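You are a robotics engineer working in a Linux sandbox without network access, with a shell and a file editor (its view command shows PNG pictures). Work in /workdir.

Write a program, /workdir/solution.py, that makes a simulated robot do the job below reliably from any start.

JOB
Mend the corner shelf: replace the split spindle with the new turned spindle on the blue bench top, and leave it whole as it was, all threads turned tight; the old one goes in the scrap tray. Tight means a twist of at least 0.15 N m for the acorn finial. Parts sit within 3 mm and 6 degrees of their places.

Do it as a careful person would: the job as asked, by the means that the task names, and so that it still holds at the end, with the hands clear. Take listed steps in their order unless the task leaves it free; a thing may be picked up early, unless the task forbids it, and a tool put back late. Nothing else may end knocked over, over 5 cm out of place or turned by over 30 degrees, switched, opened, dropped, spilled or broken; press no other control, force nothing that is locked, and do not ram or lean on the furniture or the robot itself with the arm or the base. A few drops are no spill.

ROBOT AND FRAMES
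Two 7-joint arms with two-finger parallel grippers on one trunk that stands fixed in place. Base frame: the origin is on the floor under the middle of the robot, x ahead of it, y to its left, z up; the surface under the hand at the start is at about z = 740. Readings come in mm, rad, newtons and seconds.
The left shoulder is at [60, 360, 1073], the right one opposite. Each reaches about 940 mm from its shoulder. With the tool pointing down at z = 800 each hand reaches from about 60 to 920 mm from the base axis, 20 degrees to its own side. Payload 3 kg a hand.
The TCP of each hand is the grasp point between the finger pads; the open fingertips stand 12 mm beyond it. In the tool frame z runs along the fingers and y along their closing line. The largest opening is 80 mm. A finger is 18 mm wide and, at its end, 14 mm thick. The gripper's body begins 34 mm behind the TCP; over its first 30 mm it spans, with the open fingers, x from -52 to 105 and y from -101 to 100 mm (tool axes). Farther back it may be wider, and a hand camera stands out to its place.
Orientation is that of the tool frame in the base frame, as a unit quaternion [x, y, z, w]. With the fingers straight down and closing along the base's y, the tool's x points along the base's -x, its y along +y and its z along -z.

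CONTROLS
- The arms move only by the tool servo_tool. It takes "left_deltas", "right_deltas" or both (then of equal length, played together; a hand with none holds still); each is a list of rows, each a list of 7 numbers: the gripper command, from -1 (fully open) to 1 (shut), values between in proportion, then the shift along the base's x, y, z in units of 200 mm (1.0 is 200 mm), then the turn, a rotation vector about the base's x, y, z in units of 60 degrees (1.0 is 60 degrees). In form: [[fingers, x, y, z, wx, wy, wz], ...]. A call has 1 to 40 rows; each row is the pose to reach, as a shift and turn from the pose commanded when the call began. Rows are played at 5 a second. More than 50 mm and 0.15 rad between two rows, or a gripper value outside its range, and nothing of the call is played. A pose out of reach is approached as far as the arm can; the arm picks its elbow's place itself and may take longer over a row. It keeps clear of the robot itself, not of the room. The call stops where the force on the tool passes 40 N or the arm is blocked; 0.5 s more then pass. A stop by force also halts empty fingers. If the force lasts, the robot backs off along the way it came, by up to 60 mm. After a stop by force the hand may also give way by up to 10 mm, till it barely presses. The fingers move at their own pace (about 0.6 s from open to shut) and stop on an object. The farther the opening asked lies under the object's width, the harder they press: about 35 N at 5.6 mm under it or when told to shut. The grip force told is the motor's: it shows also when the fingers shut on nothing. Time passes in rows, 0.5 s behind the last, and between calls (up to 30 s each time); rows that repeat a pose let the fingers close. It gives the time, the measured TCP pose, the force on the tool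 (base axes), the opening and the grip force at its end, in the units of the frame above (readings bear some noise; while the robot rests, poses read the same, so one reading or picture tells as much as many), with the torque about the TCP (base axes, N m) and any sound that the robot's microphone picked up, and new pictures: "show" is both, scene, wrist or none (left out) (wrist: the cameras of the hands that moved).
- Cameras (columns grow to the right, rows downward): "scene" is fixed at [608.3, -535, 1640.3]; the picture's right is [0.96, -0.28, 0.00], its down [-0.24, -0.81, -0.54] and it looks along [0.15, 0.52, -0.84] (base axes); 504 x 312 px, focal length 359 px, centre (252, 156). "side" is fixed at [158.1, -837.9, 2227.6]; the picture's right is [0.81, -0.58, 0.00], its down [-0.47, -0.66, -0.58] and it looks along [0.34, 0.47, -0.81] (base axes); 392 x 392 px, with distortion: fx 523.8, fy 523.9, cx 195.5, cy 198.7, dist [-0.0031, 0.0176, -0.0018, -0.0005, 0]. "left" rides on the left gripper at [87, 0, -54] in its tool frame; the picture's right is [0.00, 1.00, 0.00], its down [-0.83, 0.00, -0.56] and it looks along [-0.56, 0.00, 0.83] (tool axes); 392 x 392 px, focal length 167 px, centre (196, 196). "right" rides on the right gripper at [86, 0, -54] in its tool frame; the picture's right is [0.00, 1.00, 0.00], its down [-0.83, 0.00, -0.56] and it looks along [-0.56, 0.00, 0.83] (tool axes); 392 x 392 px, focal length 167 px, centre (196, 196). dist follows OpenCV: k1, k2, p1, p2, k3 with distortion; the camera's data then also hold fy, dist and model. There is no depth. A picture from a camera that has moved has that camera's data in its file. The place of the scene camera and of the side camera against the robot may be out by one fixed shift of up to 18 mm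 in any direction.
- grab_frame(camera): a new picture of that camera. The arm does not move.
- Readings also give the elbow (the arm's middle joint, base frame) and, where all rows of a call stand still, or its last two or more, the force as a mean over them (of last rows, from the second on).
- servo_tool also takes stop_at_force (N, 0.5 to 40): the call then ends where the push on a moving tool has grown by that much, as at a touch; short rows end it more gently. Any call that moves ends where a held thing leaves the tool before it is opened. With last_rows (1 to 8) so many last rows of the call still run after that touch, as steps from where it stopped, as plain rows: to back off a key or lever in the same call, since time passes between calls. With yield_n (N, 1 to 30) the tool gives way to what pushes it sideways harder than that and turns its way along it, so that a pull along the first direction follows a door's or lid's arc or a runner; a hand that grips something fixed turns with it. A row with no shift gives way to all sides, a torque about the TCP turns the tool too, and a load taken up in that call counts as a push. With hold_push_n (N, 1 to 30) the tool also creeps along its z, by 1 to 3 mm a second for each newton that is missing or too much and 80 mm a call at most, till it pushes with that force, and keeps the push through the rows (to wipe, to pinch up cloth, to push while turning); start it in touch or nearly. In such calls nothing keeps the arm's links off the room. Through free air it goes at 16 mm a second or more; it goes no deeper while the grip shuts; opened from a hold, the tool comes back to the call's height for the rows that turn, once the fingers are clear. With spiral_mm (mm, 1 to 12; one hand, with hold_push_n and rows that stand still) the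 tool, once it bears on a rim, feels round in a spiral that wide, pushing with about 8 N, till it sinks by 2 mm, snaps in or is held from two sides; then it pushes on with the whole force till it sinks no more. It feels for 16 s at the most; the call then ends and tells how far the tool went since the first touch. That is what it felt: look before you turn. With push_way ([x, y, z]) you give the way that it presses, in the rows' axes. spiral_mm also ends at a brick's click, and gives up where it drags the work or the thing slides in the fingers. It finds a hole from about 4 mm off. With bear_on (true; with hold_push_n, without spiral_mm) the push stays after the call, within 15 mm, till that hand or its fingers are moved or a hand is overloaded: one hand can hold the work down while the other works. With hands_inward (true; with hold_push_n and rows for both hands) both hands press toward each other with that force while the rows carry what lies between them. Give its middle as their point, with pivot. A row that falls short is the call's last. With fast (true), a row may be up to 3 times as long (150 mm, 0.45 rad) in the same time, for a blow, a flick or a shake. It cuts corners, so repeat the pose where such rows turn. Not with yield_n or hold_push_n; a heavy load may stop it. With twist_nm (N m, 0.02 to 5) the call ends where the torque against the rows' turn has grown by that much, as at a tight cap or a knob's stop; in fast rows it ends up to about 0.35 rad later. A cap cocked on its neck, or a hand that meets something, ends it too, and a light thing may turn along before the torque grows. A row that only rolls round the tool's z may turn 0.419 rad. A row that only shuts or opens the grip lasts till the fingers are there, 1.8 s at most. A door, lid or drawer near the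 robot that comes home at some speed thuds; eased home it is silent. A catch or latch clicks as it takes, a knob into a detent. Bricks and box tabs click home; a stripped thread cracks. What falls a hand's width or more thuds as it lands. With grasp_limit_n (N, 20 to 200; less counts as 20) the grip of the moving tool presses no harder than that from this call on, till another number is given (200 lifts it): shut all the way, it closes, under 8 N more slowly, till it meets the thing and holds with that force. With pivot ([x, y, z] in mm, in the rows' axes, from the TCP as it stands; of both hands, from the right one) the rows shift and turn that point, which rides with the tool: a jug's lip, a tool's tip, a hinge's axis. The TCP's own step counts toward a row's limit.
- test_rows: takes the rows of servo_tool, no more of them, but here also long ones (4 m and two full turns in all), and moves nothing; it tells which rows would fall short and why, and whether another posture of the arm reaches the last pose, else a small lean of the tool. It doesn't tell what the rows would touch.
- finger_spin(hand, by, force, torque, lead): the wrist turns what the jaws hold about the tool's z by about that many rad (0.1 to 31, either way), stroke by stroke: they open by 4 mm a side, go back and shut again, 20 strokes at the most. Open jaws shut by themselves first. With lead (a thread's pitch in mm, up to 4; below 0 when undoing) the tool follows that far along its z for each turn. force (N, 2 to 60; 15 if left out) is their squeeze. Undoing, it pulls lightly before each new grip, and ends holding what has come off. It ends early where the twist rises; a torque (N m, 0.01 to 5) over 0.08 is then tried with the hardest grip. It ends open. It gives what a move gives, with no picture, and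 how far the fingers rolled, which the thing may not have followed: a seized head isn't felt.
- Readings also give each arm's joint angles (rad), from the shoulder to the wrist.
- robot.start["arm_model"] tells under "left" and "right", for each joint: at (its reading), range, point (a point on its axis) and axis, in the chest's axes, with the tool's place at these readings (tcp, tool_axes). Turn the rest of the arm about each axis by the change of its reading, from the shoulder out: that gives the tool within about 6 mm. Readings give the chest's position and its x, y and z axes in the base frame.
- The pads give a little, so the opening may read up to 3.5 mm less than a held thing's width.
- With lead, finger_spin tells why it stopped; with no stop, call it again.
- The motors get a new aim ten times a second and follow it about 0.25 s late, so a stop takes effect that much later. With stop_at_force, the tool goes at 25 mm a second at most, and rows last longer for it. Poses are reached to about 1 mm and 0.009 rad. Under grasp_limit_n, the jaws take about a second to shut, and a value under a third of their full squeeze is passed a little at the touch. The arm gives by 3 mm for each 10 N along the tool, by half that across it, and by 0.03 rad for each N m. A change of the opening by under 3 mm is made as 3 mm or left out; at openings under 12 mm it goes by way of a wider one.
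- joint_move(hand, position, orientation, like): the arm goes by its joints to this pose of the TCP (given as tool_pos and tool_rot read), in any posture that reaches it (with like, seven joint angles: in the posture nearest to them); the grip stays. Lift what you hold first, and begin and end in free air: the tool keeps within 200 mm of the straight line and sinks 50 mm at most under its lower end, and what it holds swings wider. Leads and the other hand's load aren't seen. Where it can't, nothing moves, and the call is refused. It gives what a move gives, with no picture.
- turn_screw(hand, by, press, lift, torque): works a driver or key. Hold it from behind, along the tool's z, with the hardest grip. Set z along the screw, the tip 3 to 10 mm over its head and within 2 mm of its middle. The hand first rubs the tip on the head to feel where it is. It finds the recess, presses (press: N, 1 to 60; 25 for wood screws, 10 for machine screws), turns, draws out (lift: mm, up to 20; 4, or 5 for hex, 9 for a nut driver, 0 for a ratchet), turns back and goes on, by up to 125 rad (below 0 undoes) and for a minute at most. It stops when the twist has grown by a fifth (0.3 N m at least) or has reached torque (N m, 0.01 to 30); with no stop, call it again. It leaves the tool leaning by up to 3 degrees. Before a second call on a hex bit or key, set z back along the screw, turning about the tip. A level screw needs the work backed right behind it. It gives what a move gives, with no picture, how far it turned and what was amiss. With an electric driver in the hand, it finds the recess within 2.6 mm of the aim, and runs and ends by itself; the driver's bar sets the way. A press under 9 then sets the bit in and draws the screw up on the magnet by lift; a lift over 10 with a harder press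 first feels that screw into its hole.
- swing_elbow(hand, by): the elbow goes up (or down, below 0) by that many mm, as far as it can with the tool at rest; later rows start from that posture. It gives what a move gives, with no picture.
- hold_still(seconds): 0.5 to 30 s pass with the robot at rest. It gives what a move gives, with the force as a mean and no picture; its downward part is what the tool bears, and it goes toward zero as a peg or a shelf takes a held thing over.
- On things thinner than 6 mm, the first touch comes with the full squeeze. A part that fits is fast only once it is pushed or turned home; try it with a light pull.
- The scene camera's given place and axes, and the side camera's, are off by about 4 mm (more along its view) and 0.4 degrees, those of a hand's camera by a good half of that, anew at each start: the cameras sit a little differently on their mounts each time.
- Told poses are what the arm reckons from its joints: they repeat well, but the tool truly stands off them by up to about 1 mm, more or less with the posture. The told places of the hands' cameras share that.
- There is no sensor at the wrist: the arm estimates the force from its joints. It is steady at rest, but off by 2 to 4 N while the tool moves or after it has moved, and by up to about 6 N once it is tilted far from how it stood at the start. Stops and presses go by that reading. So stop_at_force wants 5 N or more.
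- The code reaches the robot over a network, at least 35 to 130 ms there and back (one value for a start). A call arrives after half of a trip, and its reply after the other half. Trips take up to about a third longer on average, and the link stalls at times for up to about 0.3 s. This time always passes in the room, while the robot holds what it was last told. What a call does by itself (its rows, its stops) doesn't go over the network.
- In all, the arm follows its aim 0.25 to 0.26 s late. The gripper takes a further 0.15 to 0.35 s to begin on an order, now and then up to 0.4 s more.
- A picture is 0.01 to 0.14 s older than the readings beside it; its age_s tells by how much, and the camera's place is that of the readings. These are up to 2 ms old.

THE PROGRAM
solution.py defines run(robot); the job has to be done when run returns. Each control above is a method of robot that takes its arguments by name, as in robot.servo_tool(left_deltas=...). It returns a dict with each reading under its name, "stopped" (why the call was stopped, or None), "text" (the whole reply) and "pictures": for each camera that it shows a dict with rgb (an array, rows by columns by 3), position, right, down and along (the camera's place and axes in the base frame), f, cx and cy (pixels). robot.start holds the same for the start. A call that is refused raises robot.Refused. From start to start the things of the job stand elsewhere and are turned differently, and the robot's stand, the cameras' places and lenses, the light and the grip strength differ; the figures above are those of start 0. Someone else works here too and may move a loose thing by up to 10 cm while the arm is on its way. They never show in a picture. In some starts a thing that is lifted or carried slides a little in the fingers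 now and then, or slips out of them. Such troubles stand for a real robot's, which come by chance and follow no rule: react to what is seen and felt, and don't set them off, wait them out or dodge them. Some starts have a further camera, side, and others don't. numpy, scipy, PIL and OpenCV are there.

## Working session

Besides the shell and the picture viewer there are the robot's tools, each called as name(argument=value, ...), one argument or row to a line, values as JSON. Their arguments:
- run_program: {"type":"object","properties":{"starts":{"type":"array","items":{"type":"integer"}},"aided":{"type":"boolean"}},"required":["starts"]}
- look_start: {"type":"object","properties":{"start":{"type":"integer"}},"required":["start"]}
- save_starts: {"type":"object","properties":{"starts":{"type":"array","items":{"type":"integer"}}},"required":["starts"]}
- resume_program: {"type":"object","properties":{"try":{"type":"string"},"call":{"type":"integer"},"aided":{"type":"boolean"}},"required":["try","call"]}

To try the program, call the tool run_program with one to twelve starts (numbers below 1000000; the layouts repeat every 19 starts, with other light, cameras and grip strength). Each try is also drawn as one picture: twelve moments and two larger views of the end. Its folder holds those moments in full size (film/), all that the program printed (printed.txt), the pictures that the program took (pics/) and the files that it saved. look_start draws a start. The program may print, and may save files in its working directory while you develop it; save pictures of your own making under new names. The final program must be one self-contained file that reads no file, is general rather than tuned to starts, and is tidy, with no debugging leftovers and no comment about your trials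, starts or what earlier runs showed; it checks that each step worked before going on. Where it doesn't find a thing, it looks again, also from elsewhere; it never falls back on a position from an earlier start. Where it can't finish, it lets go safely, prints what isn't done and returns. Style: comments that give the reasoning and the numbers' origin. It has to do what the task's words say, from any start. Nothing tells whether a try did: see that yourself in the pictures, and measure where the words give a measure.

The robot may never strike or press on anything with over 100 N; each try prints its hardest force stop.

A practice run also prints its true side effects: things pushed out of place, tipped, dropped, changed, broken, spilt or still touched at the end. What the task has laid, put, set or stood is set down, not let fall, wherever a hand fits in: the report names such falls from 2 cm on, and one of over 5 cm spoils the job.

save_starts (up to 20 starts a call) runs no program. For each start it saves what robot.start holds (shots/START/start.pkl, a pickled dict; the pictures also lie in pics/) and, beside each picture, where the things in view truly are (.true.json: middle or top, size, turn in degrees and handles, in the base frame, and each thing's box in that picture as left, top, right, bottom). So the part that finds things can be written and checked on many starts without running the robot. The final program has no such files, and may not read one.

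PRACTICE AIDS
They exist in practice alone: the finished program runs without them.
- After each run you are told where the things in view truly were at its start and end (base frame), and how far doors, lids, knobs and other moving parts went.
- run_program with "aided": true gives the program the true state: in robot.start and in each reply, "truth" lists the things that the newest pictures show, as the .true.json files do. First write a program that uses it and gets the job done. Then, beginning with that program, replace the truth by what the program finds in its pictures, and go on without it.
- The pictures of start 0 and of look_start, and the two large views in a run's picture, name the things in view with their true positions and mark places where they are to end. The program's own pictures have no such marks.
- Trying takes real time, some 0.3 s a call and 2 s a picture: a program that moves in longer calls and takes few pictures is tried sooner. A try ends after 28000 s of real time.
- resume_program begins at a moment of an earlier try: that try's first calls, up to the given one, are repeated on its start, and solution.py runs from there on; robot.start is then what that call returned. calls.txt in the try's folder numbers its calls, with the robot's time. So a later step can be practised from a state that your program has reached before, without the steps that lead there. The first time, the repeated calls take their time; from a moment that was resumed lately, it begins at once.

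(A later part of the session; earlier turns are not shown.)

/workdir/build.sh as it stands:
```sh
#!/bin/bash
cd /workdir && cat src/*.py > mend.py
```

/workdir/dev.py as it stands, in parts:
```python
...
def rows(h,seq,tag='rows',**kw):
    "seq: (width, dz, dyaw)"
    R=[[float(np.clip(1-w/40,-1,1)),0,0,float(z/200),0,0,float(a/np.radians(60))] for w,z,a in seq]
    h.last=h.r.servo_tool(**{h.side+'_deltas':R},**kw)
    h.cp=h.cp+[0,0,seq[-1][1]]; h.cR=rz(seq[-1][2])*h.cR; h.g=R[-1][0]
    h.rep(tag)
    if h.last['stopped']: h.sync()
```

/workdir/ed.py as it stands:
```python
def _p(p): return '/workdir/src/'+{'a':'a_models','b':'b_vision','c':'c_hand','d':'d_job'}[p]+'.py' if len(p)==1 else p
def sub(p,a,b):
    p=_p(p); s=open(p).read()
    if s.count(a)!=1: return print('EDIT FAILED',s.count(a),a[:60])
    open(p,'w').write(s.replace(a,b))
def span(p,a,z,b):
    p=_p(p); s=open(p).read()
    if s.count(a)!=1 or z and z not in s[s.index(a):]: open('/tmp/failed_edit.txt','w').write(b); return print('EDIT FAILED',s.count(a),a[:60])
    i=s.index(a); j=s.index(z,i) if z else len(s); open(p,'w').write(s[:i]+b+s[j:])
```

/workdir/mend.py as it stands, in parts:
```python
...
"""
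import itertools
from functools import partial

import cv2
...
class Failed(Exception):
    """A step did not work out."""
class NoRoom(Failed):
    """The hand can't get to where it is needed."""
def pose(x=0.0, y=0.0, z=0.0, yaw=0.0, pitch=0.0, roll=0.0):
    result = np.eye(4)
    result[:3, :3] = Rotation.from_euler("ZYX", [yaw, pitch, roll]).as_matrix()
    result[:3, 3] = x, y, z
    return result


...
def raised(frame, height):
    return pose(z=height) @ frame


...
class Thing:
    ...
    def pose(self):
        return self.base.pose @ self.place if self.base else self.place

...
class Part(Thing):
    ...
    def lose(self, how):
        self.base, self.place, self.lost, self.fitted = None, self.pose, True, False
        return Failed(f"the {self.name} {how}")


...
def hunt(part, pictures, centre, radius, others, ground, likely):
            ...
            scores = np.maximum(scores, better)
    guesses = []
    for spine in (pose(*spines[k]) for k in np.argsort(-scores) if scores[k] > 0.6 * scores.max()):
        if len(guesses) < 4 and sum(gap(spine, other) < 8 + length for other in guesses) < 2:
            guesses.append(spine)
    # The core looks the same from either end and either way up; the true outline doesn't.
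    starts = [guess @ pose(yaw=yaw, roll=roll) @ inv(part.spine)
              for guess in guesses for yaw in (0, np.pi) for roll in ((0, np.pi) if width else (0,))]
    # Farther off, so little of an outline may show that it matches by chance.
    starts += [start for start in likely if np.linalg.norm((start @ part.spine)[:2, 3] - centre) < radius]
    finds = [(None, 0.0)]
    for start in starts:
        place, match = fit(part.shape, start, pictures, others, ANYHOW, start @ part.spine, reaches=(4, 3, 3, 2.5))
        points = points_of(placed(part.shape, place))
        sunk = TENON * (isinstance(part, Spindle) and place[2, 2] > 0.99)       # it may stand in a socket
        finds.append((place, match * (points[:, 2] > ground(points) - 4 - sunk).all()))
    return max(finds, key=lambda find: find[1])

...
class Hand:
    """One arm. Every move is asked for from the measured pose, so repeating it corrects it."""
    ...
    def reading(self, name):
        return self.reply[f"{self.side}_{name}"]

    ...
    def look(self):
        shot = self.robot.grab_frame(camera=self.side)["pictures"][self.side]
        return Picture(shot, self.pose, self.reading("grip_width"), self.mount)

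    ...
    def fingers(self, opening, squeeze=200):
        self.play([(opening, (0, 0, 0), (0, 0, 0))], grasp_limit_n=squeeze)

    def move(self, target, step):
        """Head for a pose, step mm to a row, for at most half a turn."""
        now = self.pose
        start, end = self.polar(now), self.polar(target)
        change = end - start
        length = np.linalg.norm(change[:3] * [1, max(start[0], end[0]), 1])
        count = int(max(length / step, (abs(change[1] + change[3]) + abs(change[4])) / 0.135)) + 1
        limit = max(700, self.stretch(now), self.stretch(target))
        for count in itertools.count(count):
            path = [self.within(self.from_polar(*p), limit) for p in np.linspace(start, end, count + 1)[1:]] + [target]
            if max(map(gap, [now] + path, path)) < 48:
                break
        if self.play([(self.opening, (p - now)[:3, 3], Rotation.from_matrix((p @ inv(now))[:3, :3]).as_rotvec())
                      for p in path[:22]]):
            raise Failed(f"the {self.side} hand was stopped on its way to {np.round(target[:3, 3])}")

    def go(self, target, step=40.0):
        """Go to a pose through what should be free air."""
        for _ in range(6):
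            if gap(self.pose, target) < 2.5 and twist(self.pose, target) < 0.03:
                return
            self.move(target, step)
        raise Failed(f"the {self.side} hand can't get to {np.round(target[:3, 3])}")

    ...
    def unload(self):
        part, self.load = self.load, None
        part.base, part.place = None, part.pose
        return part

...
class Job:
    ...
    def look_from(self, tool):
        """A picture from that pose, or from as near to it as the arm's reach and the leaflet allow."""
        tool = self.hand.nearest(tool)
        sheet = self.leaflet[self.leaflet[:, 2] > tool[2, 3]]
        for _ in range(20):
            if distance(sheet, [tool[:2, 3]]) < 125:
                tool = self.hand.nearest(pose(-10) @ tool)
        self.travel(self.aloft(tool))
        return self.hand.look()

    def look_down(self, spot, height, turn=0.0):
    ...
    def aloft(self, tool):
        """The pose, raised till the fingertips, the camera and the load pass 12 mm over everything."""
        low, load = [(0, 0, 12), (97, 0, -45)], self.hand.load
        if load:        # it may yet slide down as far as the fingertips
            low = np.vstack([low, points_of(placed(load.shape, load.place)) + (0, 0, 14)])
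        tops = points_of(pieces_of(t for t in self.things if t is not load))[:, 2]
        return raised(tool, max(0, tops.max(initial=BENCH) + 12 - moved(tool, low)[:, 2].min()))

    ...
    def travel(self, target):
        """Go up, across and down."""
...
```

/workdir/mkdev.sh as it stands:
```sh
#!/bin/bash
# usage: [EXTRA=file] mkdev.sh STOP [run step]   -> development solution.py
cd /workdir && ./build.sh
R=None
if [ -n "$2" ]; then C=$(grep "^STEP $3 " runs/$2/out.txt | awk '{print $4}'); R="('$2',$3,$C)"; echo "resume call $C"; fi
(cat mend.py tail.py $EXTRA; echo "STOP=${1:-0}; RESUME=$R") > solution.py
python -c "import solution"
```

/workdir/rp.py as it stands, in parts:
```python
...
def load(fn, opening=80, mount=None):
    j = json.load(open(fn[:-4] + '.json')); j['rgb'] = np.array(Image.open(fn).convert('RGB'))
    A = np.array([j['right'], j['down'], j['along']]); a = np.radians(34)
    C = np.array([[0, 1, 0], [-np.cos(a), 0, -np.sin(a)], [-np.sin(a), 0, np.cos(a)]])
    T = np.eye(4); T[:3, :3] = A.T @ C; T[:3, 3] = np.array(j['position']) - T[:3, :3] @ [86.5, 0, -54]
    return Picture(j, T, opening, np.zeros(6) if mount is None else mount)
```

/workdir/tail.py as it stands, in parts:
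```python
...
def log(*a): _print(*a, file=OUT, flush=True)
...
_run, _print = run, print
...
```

```bash
cd /workdir && python - <<'E'
from ed import *
sub('b','''    # Farther off, so little of an outline may show that it matches by chance.
''','''    starts = [start for start in starts if isinstance(part, Rail) or start[2, 2] > -0.9]    # none stands on its head
    # Farther off, so little of an outline may show that it matches by chance.
''')
sub('a','''import itertools
from functools''','''import itertools
from contextlib import suppress
from functools''')
sub('c','''        raise Failed(f"the {self.side} hand can't get to {np.round(target[:3, 3])}")''','''        raise NoRoom(f"the {self.side} hand can't get to {np.round(target[:3, 3])}")''')
sub('d','''        self.travel(self.aloft(tool))
        return self.hand.look()
''','''        with suppress(NoRoom):
            self.travel(self.aloft(tool))
        return self.hand.look()
''')
sub('c','''        if self.play([(self.opening, (p - now)[:3, 3], Rotation.from_matrix((p @ inv(now))[:3, :3]).as_rotvec())
                      for p in path[:22]]):
''','''        # A load may slide down, or slip out and get under the fingers, so it is lowered by feel.
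        guard = {"stop_at_force": 15} if self.load and -change[2] > max(0.9 * length, 10) else {}
        if self.play([(self.opening, (p - now)[:3, 3], Rotation.from_matrix((p @ inv(now))[:3, :3]).as_rotvec())
                      for p in path[:22]], **guard):
''')
E
cat > stress2.py <<'E'


# ---- forced drops at the berths (development only)
import zlib
_play, _lift = Hand.play, Job.lift
ARM = dict(rise=None, over=None, done=set(), rng=None)
def lift(self, part, least):
    if ARM['rng'] is None: ARM['rng'] = np.random.default_rng(zlib.crc32(str(self.shelf.pose.round()).encode()))
    rng = ARM['rng']; ARM['rise'] = ARM['over'] = None
    key = (part.name, K <= 8)
    if (key, 'up') not in ARM['done'] and part.base and part.name not in ('corner finial', 'third finial'):
        ARM['done'].add((key, 'up')); ARM['rise'] = self.hand.pose[2, 3] + rng.uniform(1, 7)
    elif (key, 'down') not in ARM['done'] and K > 8 and part.name not in ('first finial', 'third finial'):
        ARM['done'].add((key, 'down')); ARM['over'] = rng.uniform(9, 22) if isinstance(part, Rail) else rng.uniform(8, 11)
    _lift(self, part, least)
Job.lift = lift
def play(self, rows, **options):
    k = None
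    if self.load and ARM['rise']:
        k = next((k for k, r in enumerate(rows) if self.pose[2, 3] + r[1][2] > ARM['rise']), None)
    elif self.load and ARM['over']:
        off = (self.load.pose - JOB.shelf.pose @ self.load.seat)[:3, 3]
        k = next((k for k, r in enumerate(rows) if np.linalg.norm(off + r[1]) < ARM['over']), None)
    if k is None: return _play(self, rows, **options)
    ARM['rise'] = ARM['over'] = None
    log('FORCED DROP', self.load.name); _print('(drop', self.load.name + ')', end=' ')
    _play(self, rows[:k + 1], **options)
    self.fingers(self.reading('grip_width') + 8)
    part = self.unload()
    self.go(raised(self.pose, 50), 15)
    raise part.lose("slipped")
Hand.play = play
E
EXTRA=stress2.py ./mkdev.sh 0; awk 'length>120' mend.py | wc -l
```

```text
0
```

run_program(
  starts=[507,504,500],
  aided=true,
)

```text
start 507: the program ran to its end; ended at 365 s after 160 calls; force stops 0; side effects: gallery finial3 is still touched; picture: runs/059_start507/film.png
truly, at the start (base frame, mm): galleried corner shelf middle [510.0, -259.0, 793.0], turned 158.0 degrees; turned spindle middle [596.0, -185.0, 790.0], turned 158.0 degrees; turned spindle middle [615.0, -460.0, 789.0], turned -90.0 degrees; turned spindle middle [505.0, -148.0, 790.0], turned 158.0 degrees; turned spindle middle [623.0, -250.0, 790.0], turned 158.0 degrees; turned spindle middle [604.0, -295.0, 790.0], turned 158.0 degrees; turned spindle middle [586.0, -341.0, 790.0], turned 158.0 degrees; lower gallery rail middle [549.0, -166.0, 829.0], turned 158.0 degrees; upper gallery rail middle [604.0, -297.0, 829.0], turned -112.0 degrees; acorn finial middle [642.0, -204.0, 857.0], turned 158.0 degrees; acorn finial middle [460.0, -129.0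, 857.0], turned 158.0 degrees; acorn finial middle [567.0, -386.0, 857.0], turned 158.0 degrees; split spindle middle [551.0, -166.0, 790.0], turned 158.0 degrees; scrap tray top [615.0, 130.0, 744.0], turned -90.0 degrees; scrap tray middle [615.0, 130.0, 757.0], turned -90.0 degrees; shelf leaflet middle [873.0, -259.0, 873.0], turned -91.0 degrees
truly, at the end (base frame, mm): galleried corner shelf middle [475.0, -259.0, 793.0], turned 159.0 degrees; turned spindle middle [560.0, -183.0, 790.0], turned 157.0 degrees; turned spindle middle [615.0, -460.0, 789.0], turned -90.0 degrees; turned spindle middle [468.0, -147.0, 790.0], turned 157.0 degrees; turned spindle middle [588.0, -247.0, 790.0], turned 159.0 degrees; turned spindle middle [570.0, -293.0, 790.0], turned 158.0 degrees; turned spindle middle [552.0, -338.0, 790.0], turned 158.0 degrees; lower gallery rail middle [512.0, -165.0, 829.0], turned 159.0 degrees; upper gallery rail middle [569.0, -295.0, 829.0], turned -111.0 degrees; acorn finial middle [605.0, -201.0, 857.0], turned 159.0 degrees; acorn finial middle [421.0, -130.0, 857.0], turned 159.0 degrees; acorn finial middle [382.0, -360.0, 1198.0], turned -91.0 degrees; split spindle middle [514.0, -165.0, 790.0], turned 159.0 degrees; scrap tray top [615.0, 130.0, 744.0], turned -90.0 degrees
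(drop first finial) Trying to take off the first finial: the first finial slipped
Trying to take off the first finial: a finial can't be turned
Trying to take off the first finial: something is in the way of the first finial
Trying to take off the first finial: something is in the way of the first finial
Trying to take off the first finial: something is in the way of the first finial
Trying to take off the first finial: something is in the way of the first finial
Trying to put down what the hand holds: something is in the way of the first finial
Trying to put down what the hand holds: something is in the way of the first finial
Trying to put down what the hand holds: something is in the way of the first finial
Trying to put down what the hand holds: something is in the way of the first finial
Trying to put down what the hand holds: something is in the way of the first finial
Trying to put down what the hand holds: something is in the way of the first finial
Trying to clear the hand away: it found no way there; nothing moved
Trying to clear the hand away: it found no way there; nothing moved
Trying to clear the hand away: it found no way there; nothing moved
Not done: take off the first finial; put the split spindle in the tray; fit the new spindle; fit the first finial

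start 504: the program ran to its end; ended at 1450 s after 655 calls; force stops 0; side effects: none; picture: runs/059_start504/film.png
truly, at the start (base frame, mm): galleried corner shelf middle [506.0, -24.0, 793.0], turned -147.0 degrees; turned spindle middle [494.0, 89.0, 790.0], turned -147.0 degrees; turned spindle middle [665.0, -310.0, 789.0], turned -90.0 degrees; turned spindle middle [412.0, 35.0, 790.0], turned -147.0 degrees; turned spindle middle [563.0, 74.0, 790.0], turned -147.0 degrees; turned spindle middle [590.0, 33.0, 790.0], turned -147.0 degrees; turned spindle middle [617.0, -8.0, 790.0], turned -147.0 degrees; lower gallery rail middle [451.0, 61.0, 829.0], turned -147.0 degrees; upper gallery rail middle [591.0, 31.0, 829.0], turned -57.0 degrees; acorn finial middle [536.0, 116.0, 857.0], turned -147.0 degrees; acorn finial middle [371.0, 8.0, 857.0], turned -147.0 degrees; acorn finial middle [643.0, -49.0, 857.0], turned -147.0 degrees; split spindle middle [453.0, 62.0, 790.0], turned -147.0 degrees; scrap tray top [809.0, 50.0, 744.0], turned 36.0 degrees
truly, at the end (base frame, mm): galleried corner shelf middle [481.0, -29.0, 793.0], turned -143.0 degrees; turned spindle middle [462.0, 83.0, 790.0], turned -144.0 degrees; turned spindle middle [-5.0, 211.0, 53.0], turned -66.0 degrees; turned spindle middle [383.0, 24.0, 790.0], turned -144.0 degrees; turned spindle middle [531.0, 73.0, 790.0], turned -144.0 degrees; turned spindle middle [560.0, 34.0, 790.0], turned -145.0 degrees; turned spindle middle [590.0, -5.0, 790.0], turned -145.0 degrees; lower gallery rail middle [691.0, -175.0, 749.0], turned 180.0 degrees; upper gallery rail middle [484.0, -279.0, 749.0], turned -29.0 degrees; acorn finial middle [475.0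, -175.0, 759.0], turned 136.0 degrees; acorn finial middle [400.0, 225.0, 759.0], turned 92.0 degrees; acorn finial middle [399.0, -150.0, 759.0], turned -3.0 degrees; split spindle middle [803.0, 44.0, 752.0], turned 128.0 degrees; scrap tray top [808.0, 50.0, 744.0], turned 36.0 degrees
(drop first finial) Trying to take off the first finial: the first finial slipped
Trying to take off the first finial: a finial can't be turned
(drop upper rail) Trying to take off the upper rail: the upper rail slipped
(drop lower rail) Trying to take off the lower rail: the lower rail slipped
Trying to take off the lower rail: the lower rail slipped out of the fingers
Trying to take off the lower rail: the lower rail slipped out of the fingers
(drop split spindle) Trying to put the split spindle in the tray: the split spindle slipped
(drop new spindle) Trying to fit the new spindle: the new spindle slipped
Trying to fit the new spindle: the new spindle slipped out of the fingers
Trying to fit the new spindle: the new spindle slipped out of the fingers
Trying to fit the new spindle: the new spindle can't be found
Trying to fit the new spindle: the new spindle can't be found
Trying to fit the new spindle: the new spindle can't be found
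Not done: fit the new spindle; fit the lower rail; fit the upper rail; fit the first finial; fit the corner finial; fit the third finial

start 500: the program ran to its end; ended at 1570 s after 732 calls; force stops 0; side effects: none; picture: runs/059_start500/film.png
truly, at the start (base frame, mm): galleried corner shelf middle [632.0, -158.0, 793.0], turned -176.0 degrees; turned spindle middle [676.0, -54.0, 790.0], turned -176.0 degrees; turned spindle middle [615.0, -310.0, 789.0], turned -90.0 degrees; turned spindle middle [578.0, -61.0, 790.0], turned -176.0 degrees; turned spindle middle [729.0, -100.0, 790.0], turned -176.0 degrees; turned spindle middle [732.0, -149.0, 790.0], turned -176.0 degrees; turned spindle middle [736.0, -198.0, 790.0], turned -176.0 degrees; lower gallery rail middle [625.0, -57.0, 829.0], turned -176.0 degrees; upper gallery rail middle [732.0, -151.0, 829.0], turned -86.0 degrees; acorn finial middle [725.0, -50.0, 857.0], turned -176.0 degrees; acorn finial middle [529.0, -64.0, 857.0], turned -176.0 degrees; acorn finial middle [739.0, -247.0, 857.0], turned -176.0 degrees; split spindle middle [627.0, -57.0, 790.0], turned -176.0 degrees; scrap tray top [630.0, 94.0, 744.0], turned -151.0 degrees; scrap tray middle [630.0, 94.0, 757.0], turned -151.0 degrees
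truly, at the end (base frame, mm): galleried corner shelf middle [581.0, -185.0, 793.0], turned -158.0 degrees; turned spindle middle [591.0, -72.0, 790.0], turned -158.0 degrees; turned spindle middle [546.0, -90.0, 790.0], turned -27.0 degrees; turned spindle middle [500.0, -108.0, 790.0], turned -161.0 degrees; turned spindle middle [655.0, -98.0, 790.0], turned -158.0 degrees; turned spindle middle [674.0, -144.0, 790.0], turned -161.0 degrees; turned spindle middle [692.0, -190.0, 790.0], turned -161.0 degrees; lower gallery rail middle [544.0, -91.0, 829.0], turned -158.0 degrees; upper gallery rail middle [674.0, -146.0, 829.0], turned -68.0 degrees; acorn finial middle [637.0, -53.0, 857.0], turned -43.0 degrees; acorn finial middle [454.0, -127.0, 857.0], turned -35.0 degrees; acorn finial middle [711.0, -235.0, 857.0], turned 99.0 degrees; split spindle middle [616.0, 89.0, 752.0], turned 110.0 degrees; scrap tray top [630.0, 95.0, 744.0], turned -151.0 degrees
(drop first finial) Trying to take off the first finial: the first finial slipped
Trying to take off the first finial: a finial can't be turned
Trying to take off the first finial: a finial can't be turned
(drop upper rail) Trying to take off the upper rail: the upper rail slipped
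(drop lower rail) Trying to take off the lower rail: the lower rail slipped
(drop split spindle) Trying to put the split spindle in the tray: the split spindle slipped
(drop new spindle) Trying to fit the new spindle: the new spindle slipped
(drop new spindle) Trying to fit the new spindle: the new spindle slipped
(drop lower rail) Trying to fit the lower rail: the lower rail slipped
(drop lower rail) Trying to fit the lower rail: the lower rail slipped
(drop upper rail) Trying to fit the upper rail: the upper rail slipped
(drop upper rail) Trying to fit the upper rail: the upper rail slipped
(drop corner finial) Trying to fit the corner finial: the corner finial slipped
Trying to fit the corner finial: a finial can't be turned
The shelf is mended.
```

```bash
cd /workdir && cp final_v4.py solution.py; awk '/FORCED DROP/{f=1} f{print; if(++n>52)exit}' runs/059_start507/out.txt | sed -E 's/ q3 [-0-9.]+ q7 [-0-9.]+//; s/array//; s/ +/ /g' | cut -c1-190
```

```text
FORCED DROP first finial
 .44 110s r 2 [567.3, -386.7, 873.4] F [-0.4, 0.8, -1.7] w 24.8 32.4 
 .45 112s r 1 [567.3, -386.9, 873.1] F [-0.1, 0.5, -1.6] w 32.8 0.1 {'grasp_limit_n': 200} 
 .46 113s r 5 [567.4, -386.9, 922.7] F [1.3, 0.3, -1.1] w 32.8 0.0 
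PRINT Trying to take off the first finial: the first finial slipped
 .47 118s r 22 [545.0, -364.8, 1100.1] F [1.1, 0.5, -0.8] w 32.8 0.1 
 .48 120s r 6 [539.8, -359.7, 1140.1] F [-0.4, -1.2, -0.4] w 32.8 0.0 
 .49 125s r 0 [540.3, -359.6, 1140.3] F [1.2, 1.5, -1.2] w 32.8 0.1 {'position': [540, np.float64(-360.0), 1140], 'orientation': [0, 1, 0, 0], 'like': [0, -0.5, 0, 2.3, 0, 1.2, 0]} 
 .50 127s r 0 [369.4, -359.8, 1200.2] F [2.2, 1.2, -0.8] w 32.8 0.0 {'position': [370, np.float64(-360.0), 1200], 'orientation': [0, 1, 0, 0], 'like': [0, -0.5, 0, 2.3, 0, 1.2, 0]} 
 .51 128s r 1 [369.7, -360.0, 1199.9] F [2.3, 1.4, -1.8] w 80.0 0.0 {'grasp_limit_n': 200} 
 .52 132s r 14 [569.0, -361.8, 899.7] F [0.2, 0.4, -0.9] w 80.0 0.0 
 .54 135s r 13 [542.2, -385.9, 900.6] F [0.1, 1.4, -1.0] w 80.0 0.1 
 .56 138s r 13 [566.2, -412.0, 899.9] F [0.5, 0.4, -0.2] w 80.0 0.0 
 .58 142s r 13 [591.9, -387.8, 900.2] F [0.1, 0.4, -2.0] w 80.0 0.1 
 fit@53 shelf 0.91 [ 641.32 -203.6 740. 158.08] err [ 0.67 -0.09 0.03] 
 fit@53 block 0.9 [ 615.53 -460.16 740. -89.98] err (([ 0.53, -0.16, 0. ]), 'tilt', 0.0, 0) 
 hunt@53 first finial 0.97 [ 567.51 -386.29 844.29 -166.72] err (([ 0.6 , -0.33, 0.29]), 'tilt', 0.3, 0) 5s
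 .60 148s r 2 [591.7, -388.1, 905.6] F [0.1, 0.8, -2.0] w 80.0 0.1 
 .61 153s r 22 [577.3, -386.6, 910.0] F [1.3, 0.2, -2.1] w 80.0 0.0 
 .62 157s r 17 [568.5, -386.4, 911.3] F [1.1, -0.5, -1.3] w 80.0 0.0 
 fit@63 shelf 0.98 [ 641.27 -203.92 740. 157.91] err [ 0.52 -0.16 -0.14] 
 .64 158s r 1 [568.5, -386.4, 911.2] F [1.2, -0.4, -1.3] w 47.0 0.1 {'grasp_limit_n': 200} 
 .65 161s r 10 [568.0, -386.3, 864.1] F [1.7, -0.5, -1.4] w 47.0 0.0 {'stop_at_force': 6} 
 .66 162s r 2 [566.9, -386.9, 864.2] F [1.5, -0.6, -1.0] w 47.0 0.0 
 .67 163s r 2 [566.6, -386.1, 863.1] F [2.0, -0.2, -0.7] w 47.0 0.1 
 .68 164s r 2 [566.5, -386.3, 864.2] F [1.5, -0.1, -0.7] w 47.0 0.0 
 .69 164s r 1 [566.8, -386.9, 864.1] F [-0.8, -0.7, -1.2] w 47.0 0.1 
 .70 166s r 1 [567.4, -386.4, 864.2] F [-1.2, -0.5, -1.7] w 24.2 33.4 {'grasp_limit_n': 200} 
 .71 169s r 29 [567.6, -385.5, 865.3] F [1.3, -0.3, 0.0] w 0.0 25.3 {'grasp_limit_n': 200} stopped in row 15 (right hand): the held thing left the tool; the commanded pose is now the measure
PRINT Trying to take off the first finial: a finial can't be turned
 .72 171s r 3 [567.5, -385.9, 906.1] F [0.3, 1.0, -2.5] w 36.0 0.1 
 .73 176s r 22 [567.6, -385.9, 909.1] F [1.0, 1.5, -1.4] w 36.0 0.0 
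 .74 180s r 20 [567.0, -386.4, 911.6] F [1.2, 0.2, -0.8] w 36.0 0.0 
 fit@75 shelf 0.32 [ 620.05 -202.22 740. 164.29] err [ 6.8 -12.24 6.59] 
 .76 185s r 18 [402.6, -289.7, 1140.5] F [0.8, -0.7, -2.0] w 36.0 0.1 
 search@77 shelf 0.92 [ 618.64 -199.36 740. 157.68] err [ 0.75 0.13 -0.02]
 .78 190s r 18 [543.4, -381.2, 911.2] F [0.4, 0.4, -1.2] w 36.0 0.0 
 fit@79 shelf 0.96 [ 618.84 -199.25 740. 157.64] err [ 0.92 0.31 -0.06] 
 .80 191s r 1 [543.3, -381.1, 911.3] F [0.5, 0.5, -1.2] w 47.0 0.0 {'grasp_limit_n': 200} 
 .81 194s r 10 [543.4, -381.1, 864.1] F [1.1, -0.8, -0.2] w 47.0 0.0 {'stop_at_force': 6} 
 .82 195s r 2 [543.4, -381.1, 864.2] F [1.1, -0.8, -0.3] w 47.0 0.2 
 .83 196s r 2 [543.9, -381.8, 863.0] F [0.0, 0.9, -0.5] w 47.0 0.1 
 .84 197s r 2 [543.7, -381.7, 864.5] F [0.2, 1.2, -1.6] w 47.0 0.1 
 .85 198s r 1 [543.9, -381.8, 864.6] F [0.9, 0.8, -1.1] w 47.0 0.2 
 .86 199s r 1 [543.8, -381.8, 864.6] F [0.7, 1.1, -1.3] w 24.7 33.3 {'grasp_limit_n': 200} 
 .87 206s r 29 [543.0, -381.1, 865.1] F [1.6, 1.3, -0.9] w 36.2 0.1 {'grasp_limit_n': 200} 
 .88 210s r 15 [543.0, -381.0, 865.6] F [0.0, 2.4, 0.0] w 24.5 17.4 {'grasp_limit_n': 20} 
 .89 212s r 1 [543.3, -381.6, 865.6] F [-0.3, 0.4, -0.8] w 24.2 32.2 {'grasp_limit_n': 200} 
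 .90 213s r 4 [543.5, -381.5, 877.6] F [0.4, 0.6, -2.6] w 24.2 31.6 
 inhand@91 acorn finial [-9.2 -0.4 2.6] tilt 0
 fit@91 shelf 1.0 [ 605.85 -201. 739.87 158.88] err [ 0.32 -0.24 0.02] 
 fit@91 held acorn 0.35 [ 0.39 0.07 17.07] err (([8.95, 3.64, 4.53]), 'tilt', 0.3, 0) 
 fit@91 held acorn 0.73 [ 0.28 -0.5 12.69] err (([8.66, 4.15, 8.91]), 'tilt', 0.4, 0) 
```

```bash
cd /workdir; ls; md5sum solution.py final_v4.py; wc -l src/*; cat mkdev.sh build.sh; cat stress2.py
```

```text
__pycache__
brief.py
build.sh
cams.py
data
dev.py
dimfit.py
dims.py
drill.py
drill2.py
drill3.py
ds.py
dv.py
ed.py
final_v1.py
final_v2.py
final_v3.py
final_v4.py
fv.py
gauge.py
gauge2.py
gauge3.py
gauge4.py
hv.py
mend.py
mkdev.sh
mont.py
niplog.py
pics
rp.py
runs
seed.txt
seg.sh
sg.sh
shots
slips.py
solution.py
src
src_v1
src_v2
src_v3
src_v4
src_v5
src_v6
start0
stress.py
stress2.py
summ.py
t1.py
t10.py
t11.py
t12.py
t13.py
t14.py
t15.py
t16.py
t17.py
t18.py
t19.py
t2.py
t20.py
t21.py
t22.py
t23.py
t24.py
t25.py
t26.py
t27.py
t28.py
t29.py
t3.py
t30.py
t31.py
t32.py
t33.py
t4.py
t5.py
t6.py
t7.py
t8.py
t9.py
tail.py
truth.py
vd.py
vt.py
e5e1e4988953618f90cce353f13f5a56  solution.py
e5e1e4988953618f90cce353f13f5a56  final_v4.py
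  210 src/a_models.py
  349 src/b_vision.py
  233 src/c_hand.py
  801 src/d_job.py
 1593 total
#!/bin/bash
# usage: [EXTRA=file] mkdev.sh STOP [run step]   -> development solution.py
cd /workdir && ./build.sh
R=None
if [ -n "$2" ]; then C=$(grep "^STEP $3 " runs/$2/out.txt | awk '{print $4}'); R="('$2',$3,$C)"; echo "resume call $C"; fi
(cat mend.py tail.py $EXTRA; echo "STOP=${1:-0}; RESUME=$R") > solution.py
python -c "import solution"
#!/bin/bash
cd /workdir && cat src/*.py > mend.py


# ---- forced drops at the berths (development only)
import zlib
_play, _lift = Hand.play, Job.lift
ARM = dict(rise=None, over=None, done=set(), rng=None)
def lift(self, part, least):
    if ARM['rng'] is None: ARM['rng'] = np.random.default_rng(zlib.crc32(str(self.shelf.pose.round()).encode()))
    rng = ARM['rng']; ARM['rise'] = ARM['over'] = None
    key = (part.name, K <= 8)
    if (key, 'up') not in ARM['done'] and part.base and part.name not in ('corner finial', 'third finial'):
        ARM['done'].add((key, 'up')); ARM['rise'] = self.hand.pose[2, 3] + rng.uniform(1, 7)
    elif (key, 'down') not in ARM['done'] and K > 8 and part.name not in ('first finial', 'third finial'):
        ARM['done'].add((key, 'down')); ARM['over'] = rng.uniform(9, 22) if isinstance(part, Rail) else rng.uniform(8, 11)
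    _lift(self, part, least)
Job.lift = lift
def play(self, rows, **options):
    k = None
    if self.load and ARM['rise']:
        k = next((k for k, r in enumerate(rows) if self.pose[2, 3] + r[1][2] > ARM['rise']), None)
    elif self.load and ARM['over']:
        off = (self.load.pose - JOB.shelf.pose @ self.load.seat)[:3, 3]
        k = next((k for k, r in enumerate(rows) if np.linalg.norm(off + r[1]) < ARM['over']), None)
    if k is None: return _play(self, rows, **options)
    ARM['rise'] = ARM['over'] = None
    log('FORCED DROP', self.load.name); _print('(drop', self.load.name + ')', end=' ')
    _play(self, rows[:k + 1], **options)
    self.fingers(self.reading('grip_width') + 8)
    part = self.unload()
    self.go(raised(self.pose, 50), 15)
    raise part.lose("slipped")
Hand.play = play
```

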